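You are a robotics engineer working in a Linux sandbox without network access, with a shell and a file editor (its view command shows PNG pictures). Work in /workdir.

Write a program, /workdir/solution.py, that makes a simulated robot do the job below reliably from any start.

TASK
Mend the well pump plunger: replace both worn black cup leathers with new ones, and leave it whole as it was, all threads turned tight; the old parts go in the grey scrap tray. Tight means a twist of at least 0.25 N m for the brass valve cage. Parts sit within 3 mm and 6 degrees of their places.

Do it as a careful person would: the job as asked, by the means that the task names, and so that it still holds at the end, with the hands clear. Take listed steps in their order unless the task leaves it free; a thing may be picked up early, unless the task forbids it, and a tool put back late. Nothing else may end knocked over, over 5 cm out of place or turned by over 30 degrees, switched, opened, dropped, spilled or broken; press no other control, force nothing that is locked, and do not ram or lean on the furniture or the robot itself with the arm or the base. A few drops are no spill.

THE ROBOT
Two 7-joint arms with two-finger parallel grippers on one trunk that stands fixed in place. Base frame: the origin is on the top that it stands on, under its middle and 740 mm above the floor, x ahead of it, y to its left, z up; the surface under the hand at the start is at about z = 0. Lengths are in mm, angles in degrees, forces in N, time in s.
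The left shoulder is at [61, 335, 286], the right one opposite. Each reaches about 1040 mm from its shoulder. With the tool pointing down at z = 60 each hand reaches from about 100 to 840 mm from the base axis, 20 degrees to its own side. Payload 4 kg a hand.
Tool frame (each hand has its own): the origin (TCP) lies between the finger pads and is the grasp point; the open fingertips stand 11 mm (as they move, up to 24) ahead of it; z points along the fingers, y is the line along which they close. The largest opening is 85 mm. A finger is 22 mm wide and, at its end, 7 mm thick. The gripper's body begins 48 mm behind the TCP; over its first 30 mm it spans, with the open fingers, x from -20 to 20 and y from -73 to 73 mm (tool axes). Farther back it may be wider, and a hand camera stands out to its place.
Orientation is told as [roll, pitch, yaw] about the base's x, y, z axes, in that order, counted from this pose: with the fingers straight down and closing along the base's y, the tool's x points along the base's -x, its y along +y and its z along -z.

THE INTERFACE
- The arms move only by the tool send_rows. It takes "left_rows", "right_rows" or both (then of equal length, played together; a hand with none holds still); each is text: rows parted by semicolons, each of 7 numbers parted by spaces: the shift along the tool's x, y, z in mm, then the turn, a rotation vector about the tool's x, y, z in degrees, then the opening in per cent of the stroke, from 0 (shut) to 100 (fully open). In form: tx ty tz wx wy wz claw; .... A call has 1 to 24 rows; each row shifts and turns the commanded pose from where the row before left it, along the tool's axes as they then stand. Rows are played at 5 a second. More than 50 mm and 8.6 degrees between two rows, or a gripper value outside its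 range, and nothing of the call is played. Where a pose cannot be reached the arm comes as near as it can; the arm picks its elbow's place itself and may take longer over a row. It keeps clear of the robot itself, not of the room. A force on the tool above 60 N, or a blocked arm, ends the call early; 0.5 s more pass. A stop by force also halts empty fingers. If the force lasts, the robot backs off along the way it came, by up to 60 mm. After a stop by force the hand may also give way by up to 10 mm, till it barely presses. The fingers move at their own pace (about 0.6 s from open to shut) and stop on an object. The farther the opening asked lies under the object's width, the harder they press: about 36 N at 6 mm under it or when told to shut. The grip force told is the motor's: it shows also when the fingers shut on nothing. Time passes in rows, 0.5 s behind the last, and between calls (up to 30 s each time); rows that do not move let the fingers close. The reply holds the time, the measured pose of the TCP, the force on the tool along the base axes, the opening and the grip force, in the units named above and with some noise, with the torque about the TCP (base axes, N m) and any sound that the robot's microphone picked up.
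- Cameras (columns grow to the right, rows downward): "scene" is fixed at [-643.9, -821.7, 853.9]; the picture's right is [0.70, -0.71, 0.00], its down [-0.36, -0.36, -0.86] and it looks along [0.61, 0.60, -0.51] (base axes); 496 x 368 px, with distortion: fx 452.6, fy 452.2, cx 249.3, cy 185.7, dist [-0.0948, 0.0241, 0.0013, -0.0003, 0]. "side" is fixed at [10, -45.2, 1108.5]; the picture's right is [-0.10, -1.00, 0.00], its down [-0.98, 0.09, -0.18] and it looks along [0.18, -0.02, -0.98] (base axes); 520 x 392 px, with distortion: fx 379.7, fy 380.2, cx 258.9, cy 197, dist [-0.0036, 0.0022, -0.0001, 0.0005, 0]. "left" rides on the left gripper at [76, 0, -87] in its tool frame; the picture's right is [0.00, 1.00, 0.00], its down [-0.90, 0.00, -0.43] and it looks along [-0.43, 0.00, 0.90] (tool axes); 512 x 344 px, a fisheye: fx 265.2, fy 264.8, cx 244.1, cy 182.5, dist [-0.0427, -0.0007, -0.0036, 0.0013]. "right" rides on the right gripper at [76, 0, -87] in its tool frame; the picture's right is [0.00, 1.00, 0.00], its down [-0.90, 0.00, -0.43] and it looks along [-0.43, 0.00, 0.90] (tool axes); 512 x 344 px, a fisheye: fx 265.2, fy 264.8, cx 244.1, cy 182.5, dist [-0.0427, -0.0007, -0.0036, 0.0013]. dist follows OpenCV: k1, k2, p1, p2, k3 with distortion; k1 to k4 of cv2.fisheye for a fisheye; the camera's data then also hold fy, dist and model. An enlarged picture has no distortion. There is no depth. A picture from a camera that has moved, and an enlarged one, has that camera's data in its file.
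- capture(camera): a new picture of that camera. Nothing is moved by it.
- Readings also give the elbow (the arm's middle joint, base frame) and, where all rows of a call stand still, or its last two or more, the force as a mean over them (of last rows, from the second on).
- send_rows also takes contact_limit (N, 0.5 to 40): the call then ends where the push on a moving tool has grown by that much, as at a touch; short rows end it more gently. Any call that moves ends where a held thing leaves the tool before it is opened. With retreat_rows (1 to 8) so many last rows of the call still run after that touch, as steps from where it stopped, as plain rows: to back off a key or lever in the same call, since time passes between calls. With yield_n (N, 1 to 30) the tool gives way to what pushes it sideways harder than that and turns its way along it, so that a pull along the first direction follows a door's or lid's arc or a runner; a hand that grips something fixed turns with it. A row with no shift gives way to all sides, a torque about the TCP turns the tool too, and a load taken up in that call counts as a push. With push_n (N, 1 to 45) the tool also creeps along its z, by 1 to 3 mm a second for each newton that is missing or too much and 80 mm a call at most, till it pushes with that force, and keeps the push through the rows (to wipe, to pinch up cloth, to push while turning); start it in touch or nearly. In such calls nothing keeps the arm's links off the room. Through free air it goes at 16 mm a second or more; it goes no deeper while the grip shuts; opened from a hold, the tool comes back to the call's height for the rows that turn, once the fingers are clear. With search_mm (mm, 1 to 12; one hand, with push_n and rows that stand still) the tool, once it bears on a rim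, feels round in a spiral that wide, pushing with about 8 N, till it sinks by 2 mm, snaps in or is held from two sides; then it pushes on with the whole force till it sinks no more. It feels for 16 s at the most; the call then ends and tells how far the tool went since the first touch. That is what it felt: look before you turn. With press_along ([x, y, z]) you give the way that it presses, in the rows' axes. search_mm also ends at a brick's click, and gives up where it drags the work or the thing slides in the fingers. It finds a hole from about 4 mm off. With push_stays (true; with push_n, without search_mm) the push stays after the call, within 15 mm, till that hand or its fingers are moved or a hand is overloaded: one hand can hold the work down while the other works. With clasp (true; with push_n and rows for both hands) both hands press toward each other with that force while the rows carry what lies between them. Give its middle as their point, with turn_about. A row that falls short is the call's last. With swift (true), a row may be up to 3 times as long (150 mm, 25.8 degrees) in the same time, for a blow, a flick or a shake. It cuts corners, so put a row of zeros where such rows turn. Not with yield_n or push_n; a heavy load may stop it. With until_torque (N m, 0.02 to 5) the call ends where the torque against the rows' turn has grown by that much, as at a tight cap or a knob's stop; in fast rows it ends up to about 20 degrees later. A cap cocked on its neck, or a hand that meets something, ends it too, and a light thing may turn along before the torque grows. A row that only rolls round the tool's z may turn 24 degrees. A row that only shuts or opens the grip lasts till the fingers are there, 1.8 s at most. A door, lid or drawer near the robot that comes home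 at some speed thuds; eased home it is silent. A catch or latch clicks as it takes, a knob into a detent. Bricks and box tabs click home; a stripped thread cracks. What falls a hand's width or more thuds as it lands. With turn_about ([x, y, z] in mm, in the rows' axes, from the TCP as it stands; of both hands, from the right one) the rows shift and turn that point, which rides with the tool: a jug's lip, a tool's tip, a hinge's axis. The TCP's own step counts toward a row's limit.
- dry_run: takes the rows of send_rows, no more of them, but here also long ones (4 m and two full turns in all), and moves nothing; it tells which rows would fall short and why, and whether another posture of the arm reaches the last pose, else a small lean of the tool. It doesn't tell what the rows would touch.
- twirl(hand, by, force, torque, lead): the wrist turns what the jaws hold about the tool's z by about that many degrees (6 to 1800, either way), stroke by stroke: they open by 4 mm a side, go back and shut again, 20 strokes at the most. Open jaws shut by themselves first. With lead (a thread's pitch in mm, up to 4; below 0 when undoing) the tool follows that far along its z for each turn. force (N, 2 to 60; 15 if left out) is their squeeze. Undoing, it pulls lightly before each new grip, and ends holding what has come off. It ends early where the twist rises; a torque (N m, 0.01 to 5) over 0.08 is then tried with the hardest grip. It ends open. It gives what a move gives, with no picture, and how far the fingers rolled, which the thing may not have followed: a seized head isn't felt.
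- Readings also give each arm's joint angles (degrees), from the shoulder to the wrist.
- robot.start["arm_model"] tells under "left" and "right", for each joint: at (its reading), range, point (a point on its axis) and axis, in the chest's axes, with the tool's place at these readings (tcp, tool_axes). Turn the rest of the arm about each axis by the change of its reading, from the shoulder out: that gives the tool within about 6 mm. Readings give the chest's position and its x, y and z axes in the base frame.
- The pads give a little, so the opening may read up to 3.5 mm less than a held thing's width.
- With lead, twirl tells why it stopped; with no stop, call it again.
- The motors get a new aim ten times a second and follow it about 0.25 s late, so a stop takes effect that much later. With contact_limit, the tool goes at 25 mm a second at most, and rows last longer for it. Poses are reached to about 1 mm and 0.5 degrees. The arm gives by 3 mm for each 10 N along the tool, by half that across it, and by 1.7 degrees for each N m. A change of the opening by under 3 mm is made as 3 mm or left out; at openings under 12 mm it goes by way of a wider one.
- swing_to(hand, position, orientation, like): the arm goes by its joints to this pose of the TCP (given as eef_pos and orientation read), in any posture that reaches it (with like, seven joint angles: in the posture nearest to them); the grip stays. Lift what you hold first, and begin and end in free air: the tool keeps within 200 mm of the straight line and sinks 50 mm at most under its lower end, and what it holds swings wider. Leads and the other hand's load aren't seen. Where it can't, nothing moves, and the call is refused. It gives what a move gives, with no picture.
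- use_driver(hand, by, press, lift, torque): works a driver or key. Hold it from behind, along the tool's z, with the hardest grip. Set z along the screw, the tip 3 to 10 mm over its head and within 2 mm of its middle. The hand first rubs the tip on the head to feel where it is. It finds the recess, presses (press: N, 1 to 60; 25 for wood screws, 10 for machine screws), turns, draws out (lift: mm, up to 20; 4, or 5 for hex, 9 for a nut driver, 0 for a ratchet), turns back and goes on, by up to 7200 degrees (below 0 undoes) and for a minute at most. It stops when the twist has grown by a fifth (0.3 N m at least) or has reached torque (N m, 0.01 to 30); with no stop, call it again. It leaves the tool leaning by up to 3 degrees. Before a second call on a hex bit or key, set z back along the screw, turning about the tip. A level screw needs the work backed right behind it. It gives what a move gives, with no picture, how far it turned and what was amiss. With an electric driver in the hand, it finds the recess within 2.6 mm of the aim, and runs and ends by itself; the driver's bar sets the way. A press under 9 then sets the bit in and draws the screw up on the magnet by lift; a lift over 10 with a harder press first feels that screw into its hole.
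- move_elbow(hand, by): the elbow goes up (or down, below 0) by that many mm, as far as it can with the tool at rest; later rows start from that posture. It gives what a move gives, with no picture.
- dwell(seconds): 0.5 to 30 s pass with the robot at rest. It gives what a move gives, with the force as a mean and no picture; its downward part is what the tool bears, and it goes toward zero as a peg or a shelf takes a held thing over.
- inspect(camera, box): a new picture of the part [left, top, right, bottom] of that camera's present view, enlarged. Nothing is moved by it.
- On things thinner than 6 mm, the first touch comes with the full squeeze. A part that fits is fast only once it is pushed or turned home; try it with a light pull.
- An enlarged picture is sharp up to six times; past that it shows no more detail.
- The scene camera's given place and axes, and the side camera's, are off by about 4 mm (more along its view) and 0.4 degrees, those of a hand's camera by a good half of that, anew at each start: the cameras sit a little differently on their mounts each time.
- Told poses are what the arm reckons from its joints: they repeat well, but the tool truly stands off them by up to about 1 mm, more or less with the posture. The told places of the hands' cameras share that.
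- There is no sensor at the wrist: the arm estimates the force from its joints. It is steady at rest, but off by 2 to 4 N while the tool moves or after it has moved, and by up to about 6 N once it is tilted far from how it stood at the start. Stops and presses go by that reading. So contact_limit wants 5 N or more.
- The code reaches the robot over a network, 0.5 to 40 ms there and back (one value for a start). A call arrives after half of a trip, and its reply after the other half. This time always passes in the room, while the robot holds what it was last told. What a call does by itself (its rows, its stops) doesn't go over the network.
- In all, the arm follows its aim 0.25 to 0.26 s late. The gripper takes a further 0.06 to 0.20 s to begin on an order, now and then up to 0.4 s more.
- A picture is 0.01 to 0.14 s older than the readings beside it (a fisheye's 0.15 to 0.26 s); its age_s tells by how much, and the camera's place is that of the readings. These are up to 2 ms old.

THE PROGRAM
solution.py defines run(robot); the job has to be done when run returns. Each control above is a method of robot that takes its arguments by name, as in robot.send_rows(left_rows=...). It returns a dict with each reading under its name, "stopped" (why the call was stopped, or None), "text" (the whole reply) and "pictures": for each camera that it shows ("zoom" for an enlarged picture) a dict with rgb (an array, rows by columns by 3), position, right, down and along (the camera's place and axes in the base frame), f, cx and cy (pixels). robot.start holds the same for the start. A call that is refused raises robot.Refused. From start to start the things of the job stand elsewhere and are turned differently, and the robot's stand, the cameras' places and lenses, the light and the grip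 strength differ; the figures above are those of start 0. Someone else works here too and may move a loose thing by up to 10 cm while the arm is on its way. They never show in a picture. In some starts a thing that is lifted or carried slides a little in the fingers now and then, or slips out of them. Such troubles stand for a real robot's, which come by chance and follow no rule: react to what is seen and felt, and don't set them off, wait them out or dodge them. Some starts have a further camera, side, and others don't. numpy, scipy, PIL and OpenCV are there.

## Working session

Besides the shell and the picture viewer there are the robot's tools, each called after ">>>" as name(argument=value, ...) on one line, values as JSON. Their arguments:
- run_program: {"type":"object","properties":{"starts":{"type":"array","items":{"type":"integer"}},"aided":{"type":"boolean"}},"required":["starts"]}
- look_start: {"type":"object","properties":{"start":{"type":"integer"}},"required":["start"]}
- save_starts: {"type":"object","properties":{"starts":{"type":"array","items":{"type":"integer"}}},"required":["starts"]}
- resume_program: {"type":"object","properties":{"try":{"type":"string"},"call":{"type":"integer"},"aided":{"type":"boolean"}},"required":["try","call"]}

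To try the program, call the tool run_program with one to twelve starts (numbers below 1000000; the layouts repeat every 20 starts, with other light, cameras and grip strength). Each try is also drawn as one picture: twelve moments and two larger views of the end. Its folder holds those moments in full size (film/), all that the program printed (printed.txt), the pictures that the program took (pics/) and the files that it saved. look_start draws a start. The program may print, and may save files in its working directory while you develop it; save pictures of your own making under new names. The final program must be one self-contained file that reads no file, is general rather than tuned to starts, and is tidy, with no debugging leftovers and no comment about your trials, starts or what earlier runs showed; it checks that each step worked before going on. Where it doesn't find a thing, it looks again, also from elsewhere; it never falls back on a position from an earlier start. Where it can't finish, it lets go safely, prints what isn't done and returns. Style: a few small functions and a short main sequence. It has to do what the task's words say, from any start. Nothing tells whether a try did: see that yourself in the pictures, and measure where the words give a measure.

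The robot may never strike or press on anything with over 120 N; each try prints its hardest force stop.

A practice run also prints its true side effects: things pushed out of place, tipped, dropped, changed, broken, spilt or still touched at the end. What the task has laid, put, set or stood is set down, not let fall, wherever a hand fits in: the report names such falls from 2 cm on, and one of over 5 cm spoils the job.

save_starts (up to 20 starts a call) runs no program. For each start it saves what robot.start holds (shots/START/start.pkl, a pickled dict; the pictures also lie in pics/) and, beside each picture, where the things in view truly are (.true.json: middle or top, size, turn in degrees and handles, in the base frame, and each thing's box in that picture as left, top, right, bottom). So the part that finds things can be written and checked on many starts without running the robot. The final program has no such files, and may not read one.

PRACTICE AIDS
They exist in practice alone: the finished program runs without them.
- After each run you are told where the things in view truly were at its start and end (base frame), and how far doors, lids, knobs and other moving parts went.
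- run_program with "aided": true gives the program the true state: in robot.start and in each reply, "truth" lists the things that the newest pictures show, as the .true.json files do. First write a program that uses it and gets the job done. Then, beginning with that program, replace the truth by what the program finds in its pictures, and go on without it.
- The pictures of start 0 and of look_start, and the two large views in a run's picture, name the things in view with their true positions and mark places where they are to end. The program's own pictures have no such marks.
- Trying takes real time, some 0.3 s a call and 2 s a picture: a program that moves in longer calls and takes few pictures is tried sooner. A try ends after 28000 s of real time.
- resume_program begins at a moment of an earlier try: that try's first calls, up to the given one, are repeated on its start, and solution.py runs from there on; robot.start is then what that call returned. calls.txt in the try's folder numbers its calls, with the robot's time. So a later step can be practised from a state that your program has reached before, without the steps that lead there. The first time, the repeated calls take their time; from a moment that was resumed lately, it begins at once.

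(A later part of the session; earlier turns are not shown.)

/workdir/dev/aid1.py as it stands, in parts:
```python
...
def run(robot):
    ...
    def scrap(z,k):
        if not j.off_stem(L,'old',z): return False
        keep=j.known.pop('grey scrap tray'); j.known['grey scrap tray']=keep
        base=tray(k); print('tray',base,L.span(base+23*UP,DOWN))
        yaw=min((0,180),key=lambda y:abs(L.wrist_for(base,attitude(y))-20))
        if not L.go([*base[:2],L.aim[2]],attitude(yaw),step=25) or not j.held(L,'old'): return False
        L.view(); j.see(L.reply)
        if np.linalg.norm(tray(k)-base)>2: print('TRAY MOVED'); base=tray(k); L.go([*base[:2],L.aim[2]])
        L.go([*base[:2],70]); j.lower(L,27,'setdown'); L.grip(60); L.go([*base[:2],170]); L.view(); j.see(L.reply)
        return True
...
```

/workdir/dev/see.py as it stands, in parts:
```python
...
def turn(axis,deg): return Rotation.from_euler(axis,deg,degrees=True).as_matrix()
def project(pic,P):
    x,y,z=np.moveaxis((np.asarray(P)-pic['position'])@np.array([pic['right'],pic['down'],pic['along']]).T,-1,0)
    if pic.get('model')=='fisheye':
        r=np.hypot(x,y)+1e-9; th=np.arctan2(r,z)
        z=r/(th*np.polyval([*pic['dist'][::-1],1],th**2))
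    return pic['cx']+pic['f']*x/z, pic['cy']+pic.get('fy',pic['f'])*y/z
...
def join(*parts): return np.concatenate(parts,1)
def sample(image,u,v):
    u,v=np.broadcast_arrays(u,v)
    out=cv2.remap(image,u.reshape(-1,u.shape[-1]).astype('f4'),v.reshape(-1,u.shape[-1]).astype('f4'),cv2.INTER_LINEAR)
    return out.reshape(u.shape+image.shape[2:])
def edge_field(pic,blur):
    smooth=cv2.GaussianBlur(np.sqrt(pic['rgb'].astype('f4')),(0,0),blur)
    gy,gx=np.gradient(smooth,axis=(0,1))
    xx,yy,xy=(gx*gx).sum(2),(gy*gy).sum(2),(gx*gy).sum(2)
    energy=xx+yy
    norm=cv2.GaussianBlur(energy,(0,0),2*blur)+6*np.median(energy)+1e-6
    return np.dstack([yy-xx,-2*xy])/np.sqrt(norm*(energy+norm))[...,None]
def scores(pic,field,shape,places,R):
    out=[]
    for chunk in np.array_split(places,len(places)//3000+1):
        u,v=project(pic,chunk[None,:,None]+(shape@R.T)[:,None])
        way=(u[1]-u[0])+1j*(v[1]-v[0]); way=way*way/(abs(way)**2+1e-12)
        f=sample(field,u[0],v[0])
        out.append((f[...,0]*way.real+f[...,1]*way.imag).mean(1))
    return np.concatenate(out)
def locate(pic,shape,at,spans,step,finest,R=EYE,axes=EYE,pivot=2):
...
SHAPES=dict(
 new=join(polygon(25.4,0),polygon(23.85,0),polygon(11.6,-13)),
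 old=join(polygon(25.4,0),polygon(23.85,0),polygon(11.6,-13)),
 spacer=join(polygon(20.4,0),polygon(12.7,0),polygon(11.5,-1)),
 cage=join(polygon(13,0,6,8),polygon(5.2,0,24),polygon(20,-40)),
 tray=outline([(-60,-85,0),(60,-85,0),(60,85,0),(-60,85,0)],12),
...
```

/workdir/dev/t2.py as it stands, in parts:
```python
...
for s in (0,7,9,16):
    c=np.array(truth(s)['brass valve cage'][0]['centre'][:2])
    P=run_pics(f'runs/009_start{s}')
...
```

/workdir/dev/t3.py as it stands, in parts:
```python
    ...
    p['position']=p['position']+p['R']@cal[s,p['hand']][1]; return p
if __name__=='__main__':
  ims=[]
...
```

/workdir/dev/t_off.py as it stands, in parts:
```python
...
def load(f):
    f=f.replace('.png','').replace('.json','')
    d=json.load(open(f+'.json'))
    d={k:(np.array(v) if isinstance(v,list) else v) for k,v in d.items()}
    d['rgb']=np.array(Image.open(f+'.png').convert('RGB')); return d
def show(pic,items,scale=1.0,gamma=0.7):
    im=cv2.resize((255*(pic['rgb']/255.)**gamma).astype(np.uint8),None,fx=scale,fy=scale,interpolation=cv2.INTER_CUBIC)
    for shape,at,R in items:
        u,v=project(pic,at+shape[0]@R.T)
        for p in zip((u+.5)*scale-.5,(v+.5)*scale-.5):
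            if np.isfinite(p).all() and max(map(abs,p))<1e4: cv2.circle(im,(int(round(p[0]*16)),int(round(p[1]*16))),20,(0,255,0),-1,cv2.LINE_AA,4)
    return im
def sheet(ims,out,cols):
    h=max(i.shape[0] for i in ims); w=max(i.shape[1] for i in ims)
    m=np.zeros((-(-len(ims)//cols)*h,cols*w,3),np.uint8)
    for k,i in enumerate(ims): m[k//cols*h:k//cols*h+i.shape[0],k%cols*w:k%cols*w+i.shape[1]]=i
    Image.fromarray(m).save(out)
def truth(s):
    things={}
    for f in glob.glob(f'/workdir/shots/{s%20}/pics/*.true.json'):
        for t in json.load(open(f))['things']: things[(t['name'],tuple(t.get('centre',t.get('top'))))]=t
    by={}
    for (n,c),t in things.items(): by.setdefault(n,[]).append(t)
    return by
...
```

View /workdir/pics/a.png

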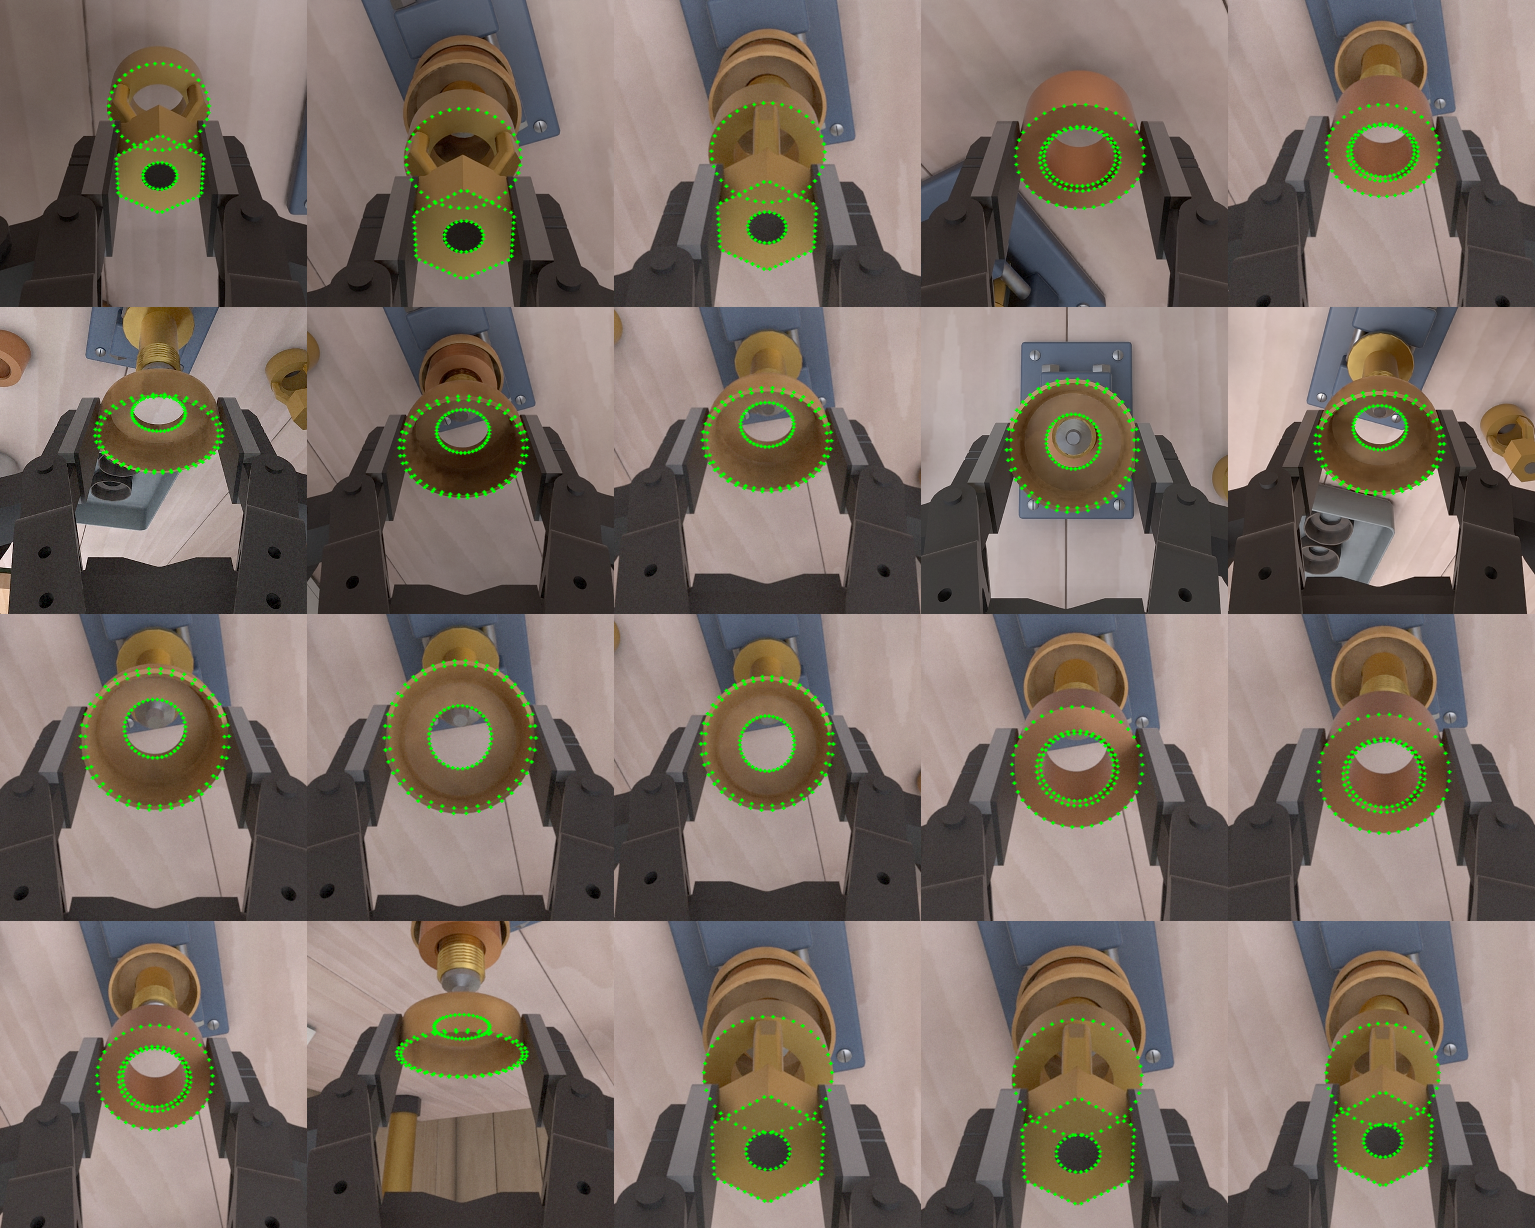

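```bash
cd /workdir && cat > dev/t5.py <<'EOF'
from t_off import *
NAMES=dict(new='new tan cup leather',tray='grey scrap tray',plate='brass valve cage',cage='brass valve cage',leaflet='pump plunger leaflet')
def peaks(pic,kind,z,step,angles,n=4):
    xs,ys=np.arange(-20,760,step),np.arange(-560,561,step)
    places=np.stack(np.meshgrid(xs,ys,[z],indexing='ij'),-1).reshape(-1,3).astype(float)
    u,v=project(pic,places); H,W=pic['rgb'].shape[:2]
    places=places[(u>0)&(u<W)&(v>0)&(v<H)]
    field=edge_field(pic,max(0.7,0.5*step*pic['f']/450))
    T=np.array([scores(pic,field,SHAPES[kind],places,turn('z',a)) for a in angles]); best=T.max(0); out=[]
    for k in range(n):
        i=best.argmax()
        at,R,sc=locate(pic,SHAPES[kind],places[i],(step*1.1,step*1.1,0,0 if len(angles)==1 else angles[1]-angles[0]),step/2,0.6,turn('z',angles[T[:,i].argmax()]))
        out.append((at,R,sc,best[i])); best[np.linalg.norm(places-places[i],axis=1)<40]=-9
    return out
if __name__=='__main__':
  ims=[]
  for s in (0,7,9,16):
    tr=truth(s)
    for f in ('009_right','027_left'):
        pic=load(f'runs/009_start{s}/pics/{f}.png'); items=[]
        for kind,z,step,angles in (('new',17,2.5,[0]),('cage',138,2.5,[0,20,40]),('plate',8,6,np.arange(0,180,7.5)),('tray',34,6,np.arange(0,180,6)),('leaflet',0,12,np.arange(-40,41,4))):
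            t=time.time(); P=peaks(pic,kind,z,step,angles)
            T=np.array([x['centre'][:2] for x in tr.get(NAMES[kind],[dict(centre=(220,-200))])])
            print(s,f,kind,f'{time.time()-t:.1f}s',' | '.join(f"{sc:.2f}/{c:.2f} "+(f"OK{np.round(at[:2]-T[np.linalg.norm(T-at[:2],axis=1).argmin()]).astype(int)}" if np.linalg.norm(T-at[:2],axis=1).min()<35 else f"x{np.round(at[:2]).astype(int)}") for at,R,sc,c in P))
            items+=[(SHAPES[kind],at,R) for at,R,sc,c in P[:2 if kind=='new' else 1]]
        ims.append(show(pic,items,1.0))
  sheet(ims,'pics/a.png',3)
EOF
python3 dev/t5.py
```

```text
0 009_right new 1.6s 0.64/0.65 OK[5 1] | 0.66/0.63 OK[1 1] | 0.57/0.57 x[200 -51] | 0.50/0.48 x[507 -94]
0 009_right cage 3.4s 0.80/0.75 OK[2 2] | 0.40/0.37 x[750  75] | 0.35/0.34 x[757 -84] | 0.31/0.30 x[ 680 -207]
0 009_right plate 2.2s 1.04/0.85 OK[2 3] | 0.69/0.74 x[516 -92] | 0.50/0.54 x[ 205 -326] | 0.34/0.46 x[ 696 -332]
0 009_right tray 2.6s 0.72/0.82 OK[4 6] | 0.47/0.55 x[ 486 -106] | 0.44/0.52 x[ 632 -172] | 0.35/0.45 x[ 309 -453]
0 009_right leaflet 0.9s 0.27/0.36 x[ -41 -188] | 0.27/0.33 x[-38 228] | 0.23/0.32 x[ 202 -392] | 0.26/0.32 x[  76 -237]
0 027_left new 1.7s 0.73/0.70 OK[1 3] | 0.68/0.69 OK[-1  1] | 0.50/0.51 x[ 506 -102] | 0.45/0.45 x[198 -62]
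0 027_left cage 3.9s 0.76/0.73 OK[-1  3] | 0.42/0.42 x[747  42] | 0.35/0.34 x[ 716 -254] | 0.34/0.32 x[135  60]
0 027_left plate 2.5s 1.02/0.86 OK[0 3] | 0.71/0.85 x[ 514 -101] | 0.39/0.43 x[ 511 -148] | 0.32/0.43 x[722 261]
0 027_left tray 2.7s 0.46/0.57 x[ 484 -111] | 0.38/0.44 x[548  21] | 0.35/0.42 x[170 -50] | 0.32/0.42 x[ 605 -113]
0 027_left leaflet 0.9s 0.33/0.42 OK[14  3] | 0.26/0.35 x[-14 193] | 0.32/0.31 OK[-23   8] | 0.23/0.30 x[ -37 -221]
7 009_right new 1.7s 0.69/0.67 OK[-2  3] | 0.51/0.52 x[ 518 -180] | 0.45/0.44 x[752  11] | 0.44/0.43 x[ 704 -269]
7 009_right cage 3.8s 0.80/0.76 OK[-3  3] | 0.44/0.38 x[760 -36] | 0.34/0.31 x[ 758 -135] | 0.30/0.29 x[718 -37]
7 009_right plate 2.7s 1.00/0.94 OK[-3  4] | 0.54/0.81 x[ 525 -177] | 0.45/0.56 x[ 482 -562] | 0.47/0.55 x[ 197 -224]
7 009_right tray 2.9s 0.77/0.72 OK[-3  8] | 0.36/0.44 x[556  50] | 0.37/0.43 x[ 496 -186] | 0.41/0.43 x[ 756 -564]
7 009_right leaflet 1.0s 0.36/0.42 OK[13  4] | 0.31/0.34 x[  76 -328] | 0.26/0.30 x[361 -53] | 0.27/0.29 x[-20 225]
7 027_left new 1.7s 0.70/0.68 OK[ 3 -2] | 0.60/0.59 OK[ 3 -2] | 0.52/0.52 x[199  53] | 0.45/0.46 x[ 523 -190]
7 027_left cage 3.4s 0.72/0.62 OK[ 1 -1] | 0.34/0.33 x[103 186] | 0.33/0.33 x[ 742 -215] | 0.34/0.31 x[296 121]
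7 027_left plate 2.3s 0.91/0.79 OK[ 2 -1] | 0.39/0.57 x[ 530 -184] | 0.45/0.49 x[ 228 -160] | 0.41/0.45 x[592  21]
7 027_left tray 3.1s 0.38/0.46 x[561  39] | 0.37/0.44 x[173  41] | 0.35/0.42 x[544 -29] | 0.34/0.40 x[581 123]
7 027_left leaflet 1.0s 0.35/0.41 OK[25  5] | 0.32/0.35 x[204 207] | 0.28/0.33 x[139 203] | 0.33/0.33 OK[-2 -3]
9 009_right new 1.7s 0.74/0.74 OK[-1  0] | 0.53/0.53 x[547  48] | 0.47/0.42 x[196  66] | 0.41/0.39 x[751  34]
9 009_right cage 3.8s 0.80/0.74 OK[-2  0] | 0.31/0.30 x[504  35] | 0.30/0.29 x[735  -9] | 0.29/0.26 x[128  90]
9 009_right plate 2.5s 1.02/1.02 OK[-2  0] | 0.51/0.65 x[562  39] | 0.45/0.55 x[ 495 -566] | 0.54/0.51 x[ 223 -158]
9 009_right tray 2.7s 0.72/0.90 OK[-2  1] | 0.40/0.56 x[552  54] | 0.44/0.55 x[696  14] | 0.59/0.54 x[ 636 -132]
9 009_right leaflet 0.9s 0.30/0.38 x[ -28 -185] | 0.44/0.33 OK[-2  4] | 0.22/0.33 x[   5 -107] | 0.26/0.33 x[  87 -322]
9 027_left new 1.6s 0.74/0.74 OK[ 3 -2] | 0.60/0.60 OK[ 1 -2] | 0.57/0.57 x[554  40] | 0.50/0.50 x[198  53]
9 027_left cage 3.7s 0.66/0.58 OK[ 1 -1] | 0.34/0.32 x[147  92] | 0.31/0.30 x[508  38] | 0.29/0.28 x[743 -31]
9 027_left plate 2.5s 0.96/0.81 OK[ 1 -1] | 0.48/0.66 x[561  43] | 0.48/0.51 x[ 228 -161] | 0.43/0.47 x[ 681 -141]
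9 027_left tray 2.8s 0.51/0.57 x[534  23] | 0.41/0.52 x[698  -8] | 0.46/0.49 x[ 618 -121] | 0.37/0.46 x[569 161]
9 027_left leaflet 1.0s 0.42/0.34 OK[3 8] | 0.34/0.33 x[203 206] | 0.26/0.32 x[695 158] | 0.29/0.31 x[150 207]
16 009_right new 1.8s 0.73/0.75 OK[-6  1] | 0.67/0.66 OK[-5  0] | 0.49/0.50 x[ 312 -112] | 0.50/0.50 x[ 535 -153]
16 009_right cage 3.5s 0.78/0.66 OK[-5  1] | 0.50/0.42 x[270  24] | 0.43/0.41 x[753  21] | 0.30/0.30 x[300  95]
16 009_right plate 2.1s 1.07/1.14 OK[-5  2] | 0.51/0.72 x[ 542 -149] | 0.47/0.62 x[ 334 -347] | 0.57/0.60 x[ 748 -396]
16 009_right tray 2.8s 0.85/0.96 OK[-5  2] | 0.51/0.55 x[ 514 -154] | 0.64/0.48 OK[-5 30] | 0.43/0.45 x[346 -88]
16 009_right leaflet 1.0s 0.31/0.35 OK[ 4 16] | 0.40/0.32 x[ 354 -239] | 0.21/0.32 x[ 64 208] | 0.34/0.31 x[621 -15]
16 027_left new 1.7s 0.81/0.70 OK[ 2 -5] | 0.72/0.70 OK[ 2 -6] | 0.44/0.45 x[ 547 -167] | 0.45/0.44 x[ 322 -132]
16 027_left cage 4.0s 0.78/0.77 OK[ 3 -5] | 0.55/0.51 x[277  29] | 0.39/0.37 x[305 103] | 0.32/0.30 x[757 203]
16 027_left plate 2.7s 0.94/0.87 OK[ 3 -5] | 0.39/0.59 x[ 554 -162] | 0.36/0.46 x[749 -90] | 0.35/0.44 x[ 684 -127]
16 027_left tray 3.4s 0.36/0.44 x[544  -2] | 0.38/0.43 x[ 525 -164] | 0.39/0.43 x[ 328 -115] | 0.39/0.42 x[549  68]
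16 027_left leaflet 1.0s 0.29/0.38 OK[20 -8] | 0.26/0.31 x[130 194] | 0.20/0.31 x[  70 -210] | 0.25/0.29 x[ 72 181]
```

View /workdir/pics/a.png

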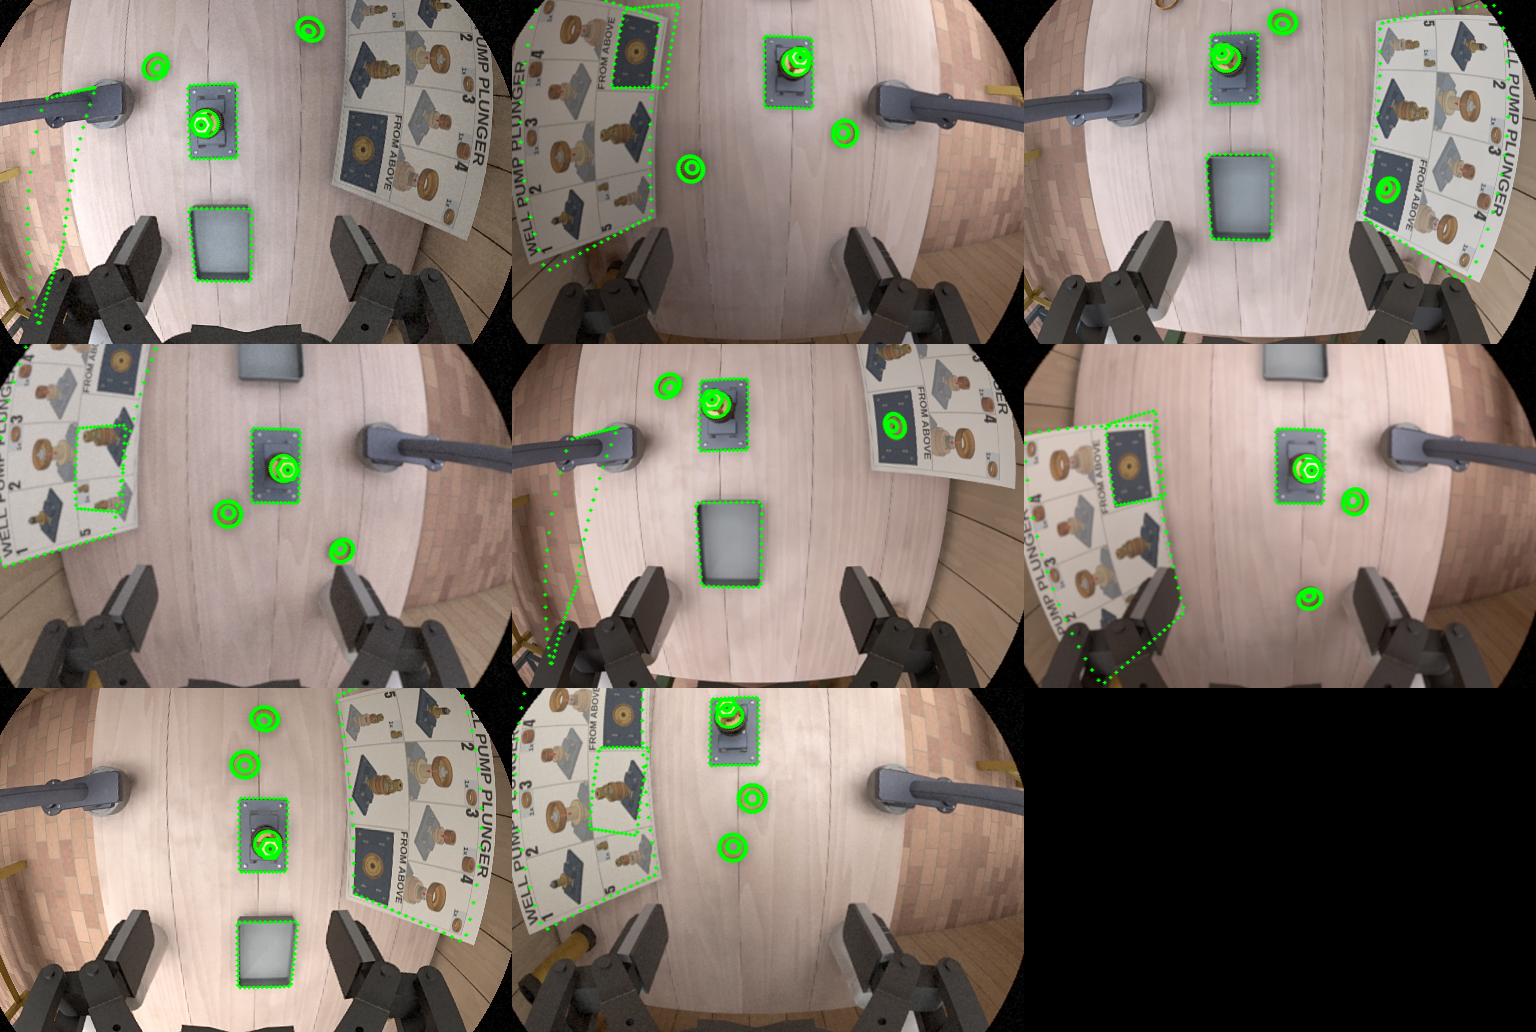

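```bash
cd /workdir && cat > dev/t6.py <<'EOF'
from t_off import *
XS,YS=np.arange(-60,700,4.),np.arange(-560,561,4.)
G=np.stack(np.meshgrid(XS,YS,[0.],indexing='ij'),-1)[:,:,0]
def chroma(rgb):
    l=np.log(cv2.GaussianBlur(rgb.astype('f4'),(0,0),1.2)+2)
    return np.dstack([l[...,0]-l[...,1],l[...,1]-l[...,2],l[...,1]])
def rel(pic):
    top=sample(chroma(pic['rgb']),*project(pic,G))
    seen=top[...,2]>2.8
    core=seen&(G[...,0]>60)&(G[...,0]<400)
    ref=np.median(top[core],0)
    return top-ref,seen,ref
if __name__=='__main__':
  ims=[]
  files=[f'runs/009_start{s}/pics/{f}.png' for s in (0,7,9,16) for f in ('009_right','027_left')]+[glob.glob(f'shots/{s}/pics/*left.png')[0] for s in (0,1,2,3,4,5,8,11,12,13,17,19)]
  for f in files:
    pic=load(f); d,seen,ref=rel(pic); print(f,np.round(ref,2))
    bare=(abs(d[...,0])<0.075)&(abs(d[...,1])<0.11)&seen
    vis=np.clip(128+np.dstack([d[...,0]*600,d[...,1]*400,d[...,2]*0]),0,255).astype('u1')*seen[...,None]
    ims.append(np.hstack([vis,np.repeat(bare[...,None],3,2).astype('u1')*255])[::-1])
  sheet(ims,'pics/a.png',3)
EOF
python3 dev/t6.py
```

```text
runs/009_start0/pics/009_right.png [0.1  0.02 5.  ]
runs/009_start0/pics/027_left.png [0.17 0.05 4.56]
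runs/009_start7/pics/009_right.png [0.11 0.02 5.01]
runs/009_start7/pics/027_left.png [0.15 0.04 4.87]
runs/009_start9/pics/009_right.png [0.16 0.05 5.03]
runs/009_start9/pics/027_left.png [0.2  0.07 4.86]
runs/009_start16/pics/009_right.png [0.15 0.1  5.14]
runs/009_start16/pics/027_left.png [0.17 0.11 4.8 ]
shots/0/pics/000_left.png [0.16 0.04 4.59]
shots/1/pics/000_left.png [0.18 0.06 4.9 ]
shots/2/pics/000_left.png [ 0.12 -0.    4.71]
shots/3/pics/000_left.png [0.18 0.08 4.87]
shots/4/pics/000_left.png [0.19 0.09 5.02]
shots/5/pics/000_left.png [0.17 0.07 5.04]
shots/8/pics/000_left.png [0.13 0.07 4.85]
shots/11/pics/000_left.png [0.13 0.02 5.02]
shots/12/pics/000_left.png [0.14 0.09 5.15]
shots/13/pics/000_left.png [0.21 0.06 4.58]
shots/17/pics/000_left.png [0.15 0.05 4.93]
shots/19/pics/000_left.png [0.13 0.05 4.83]
```

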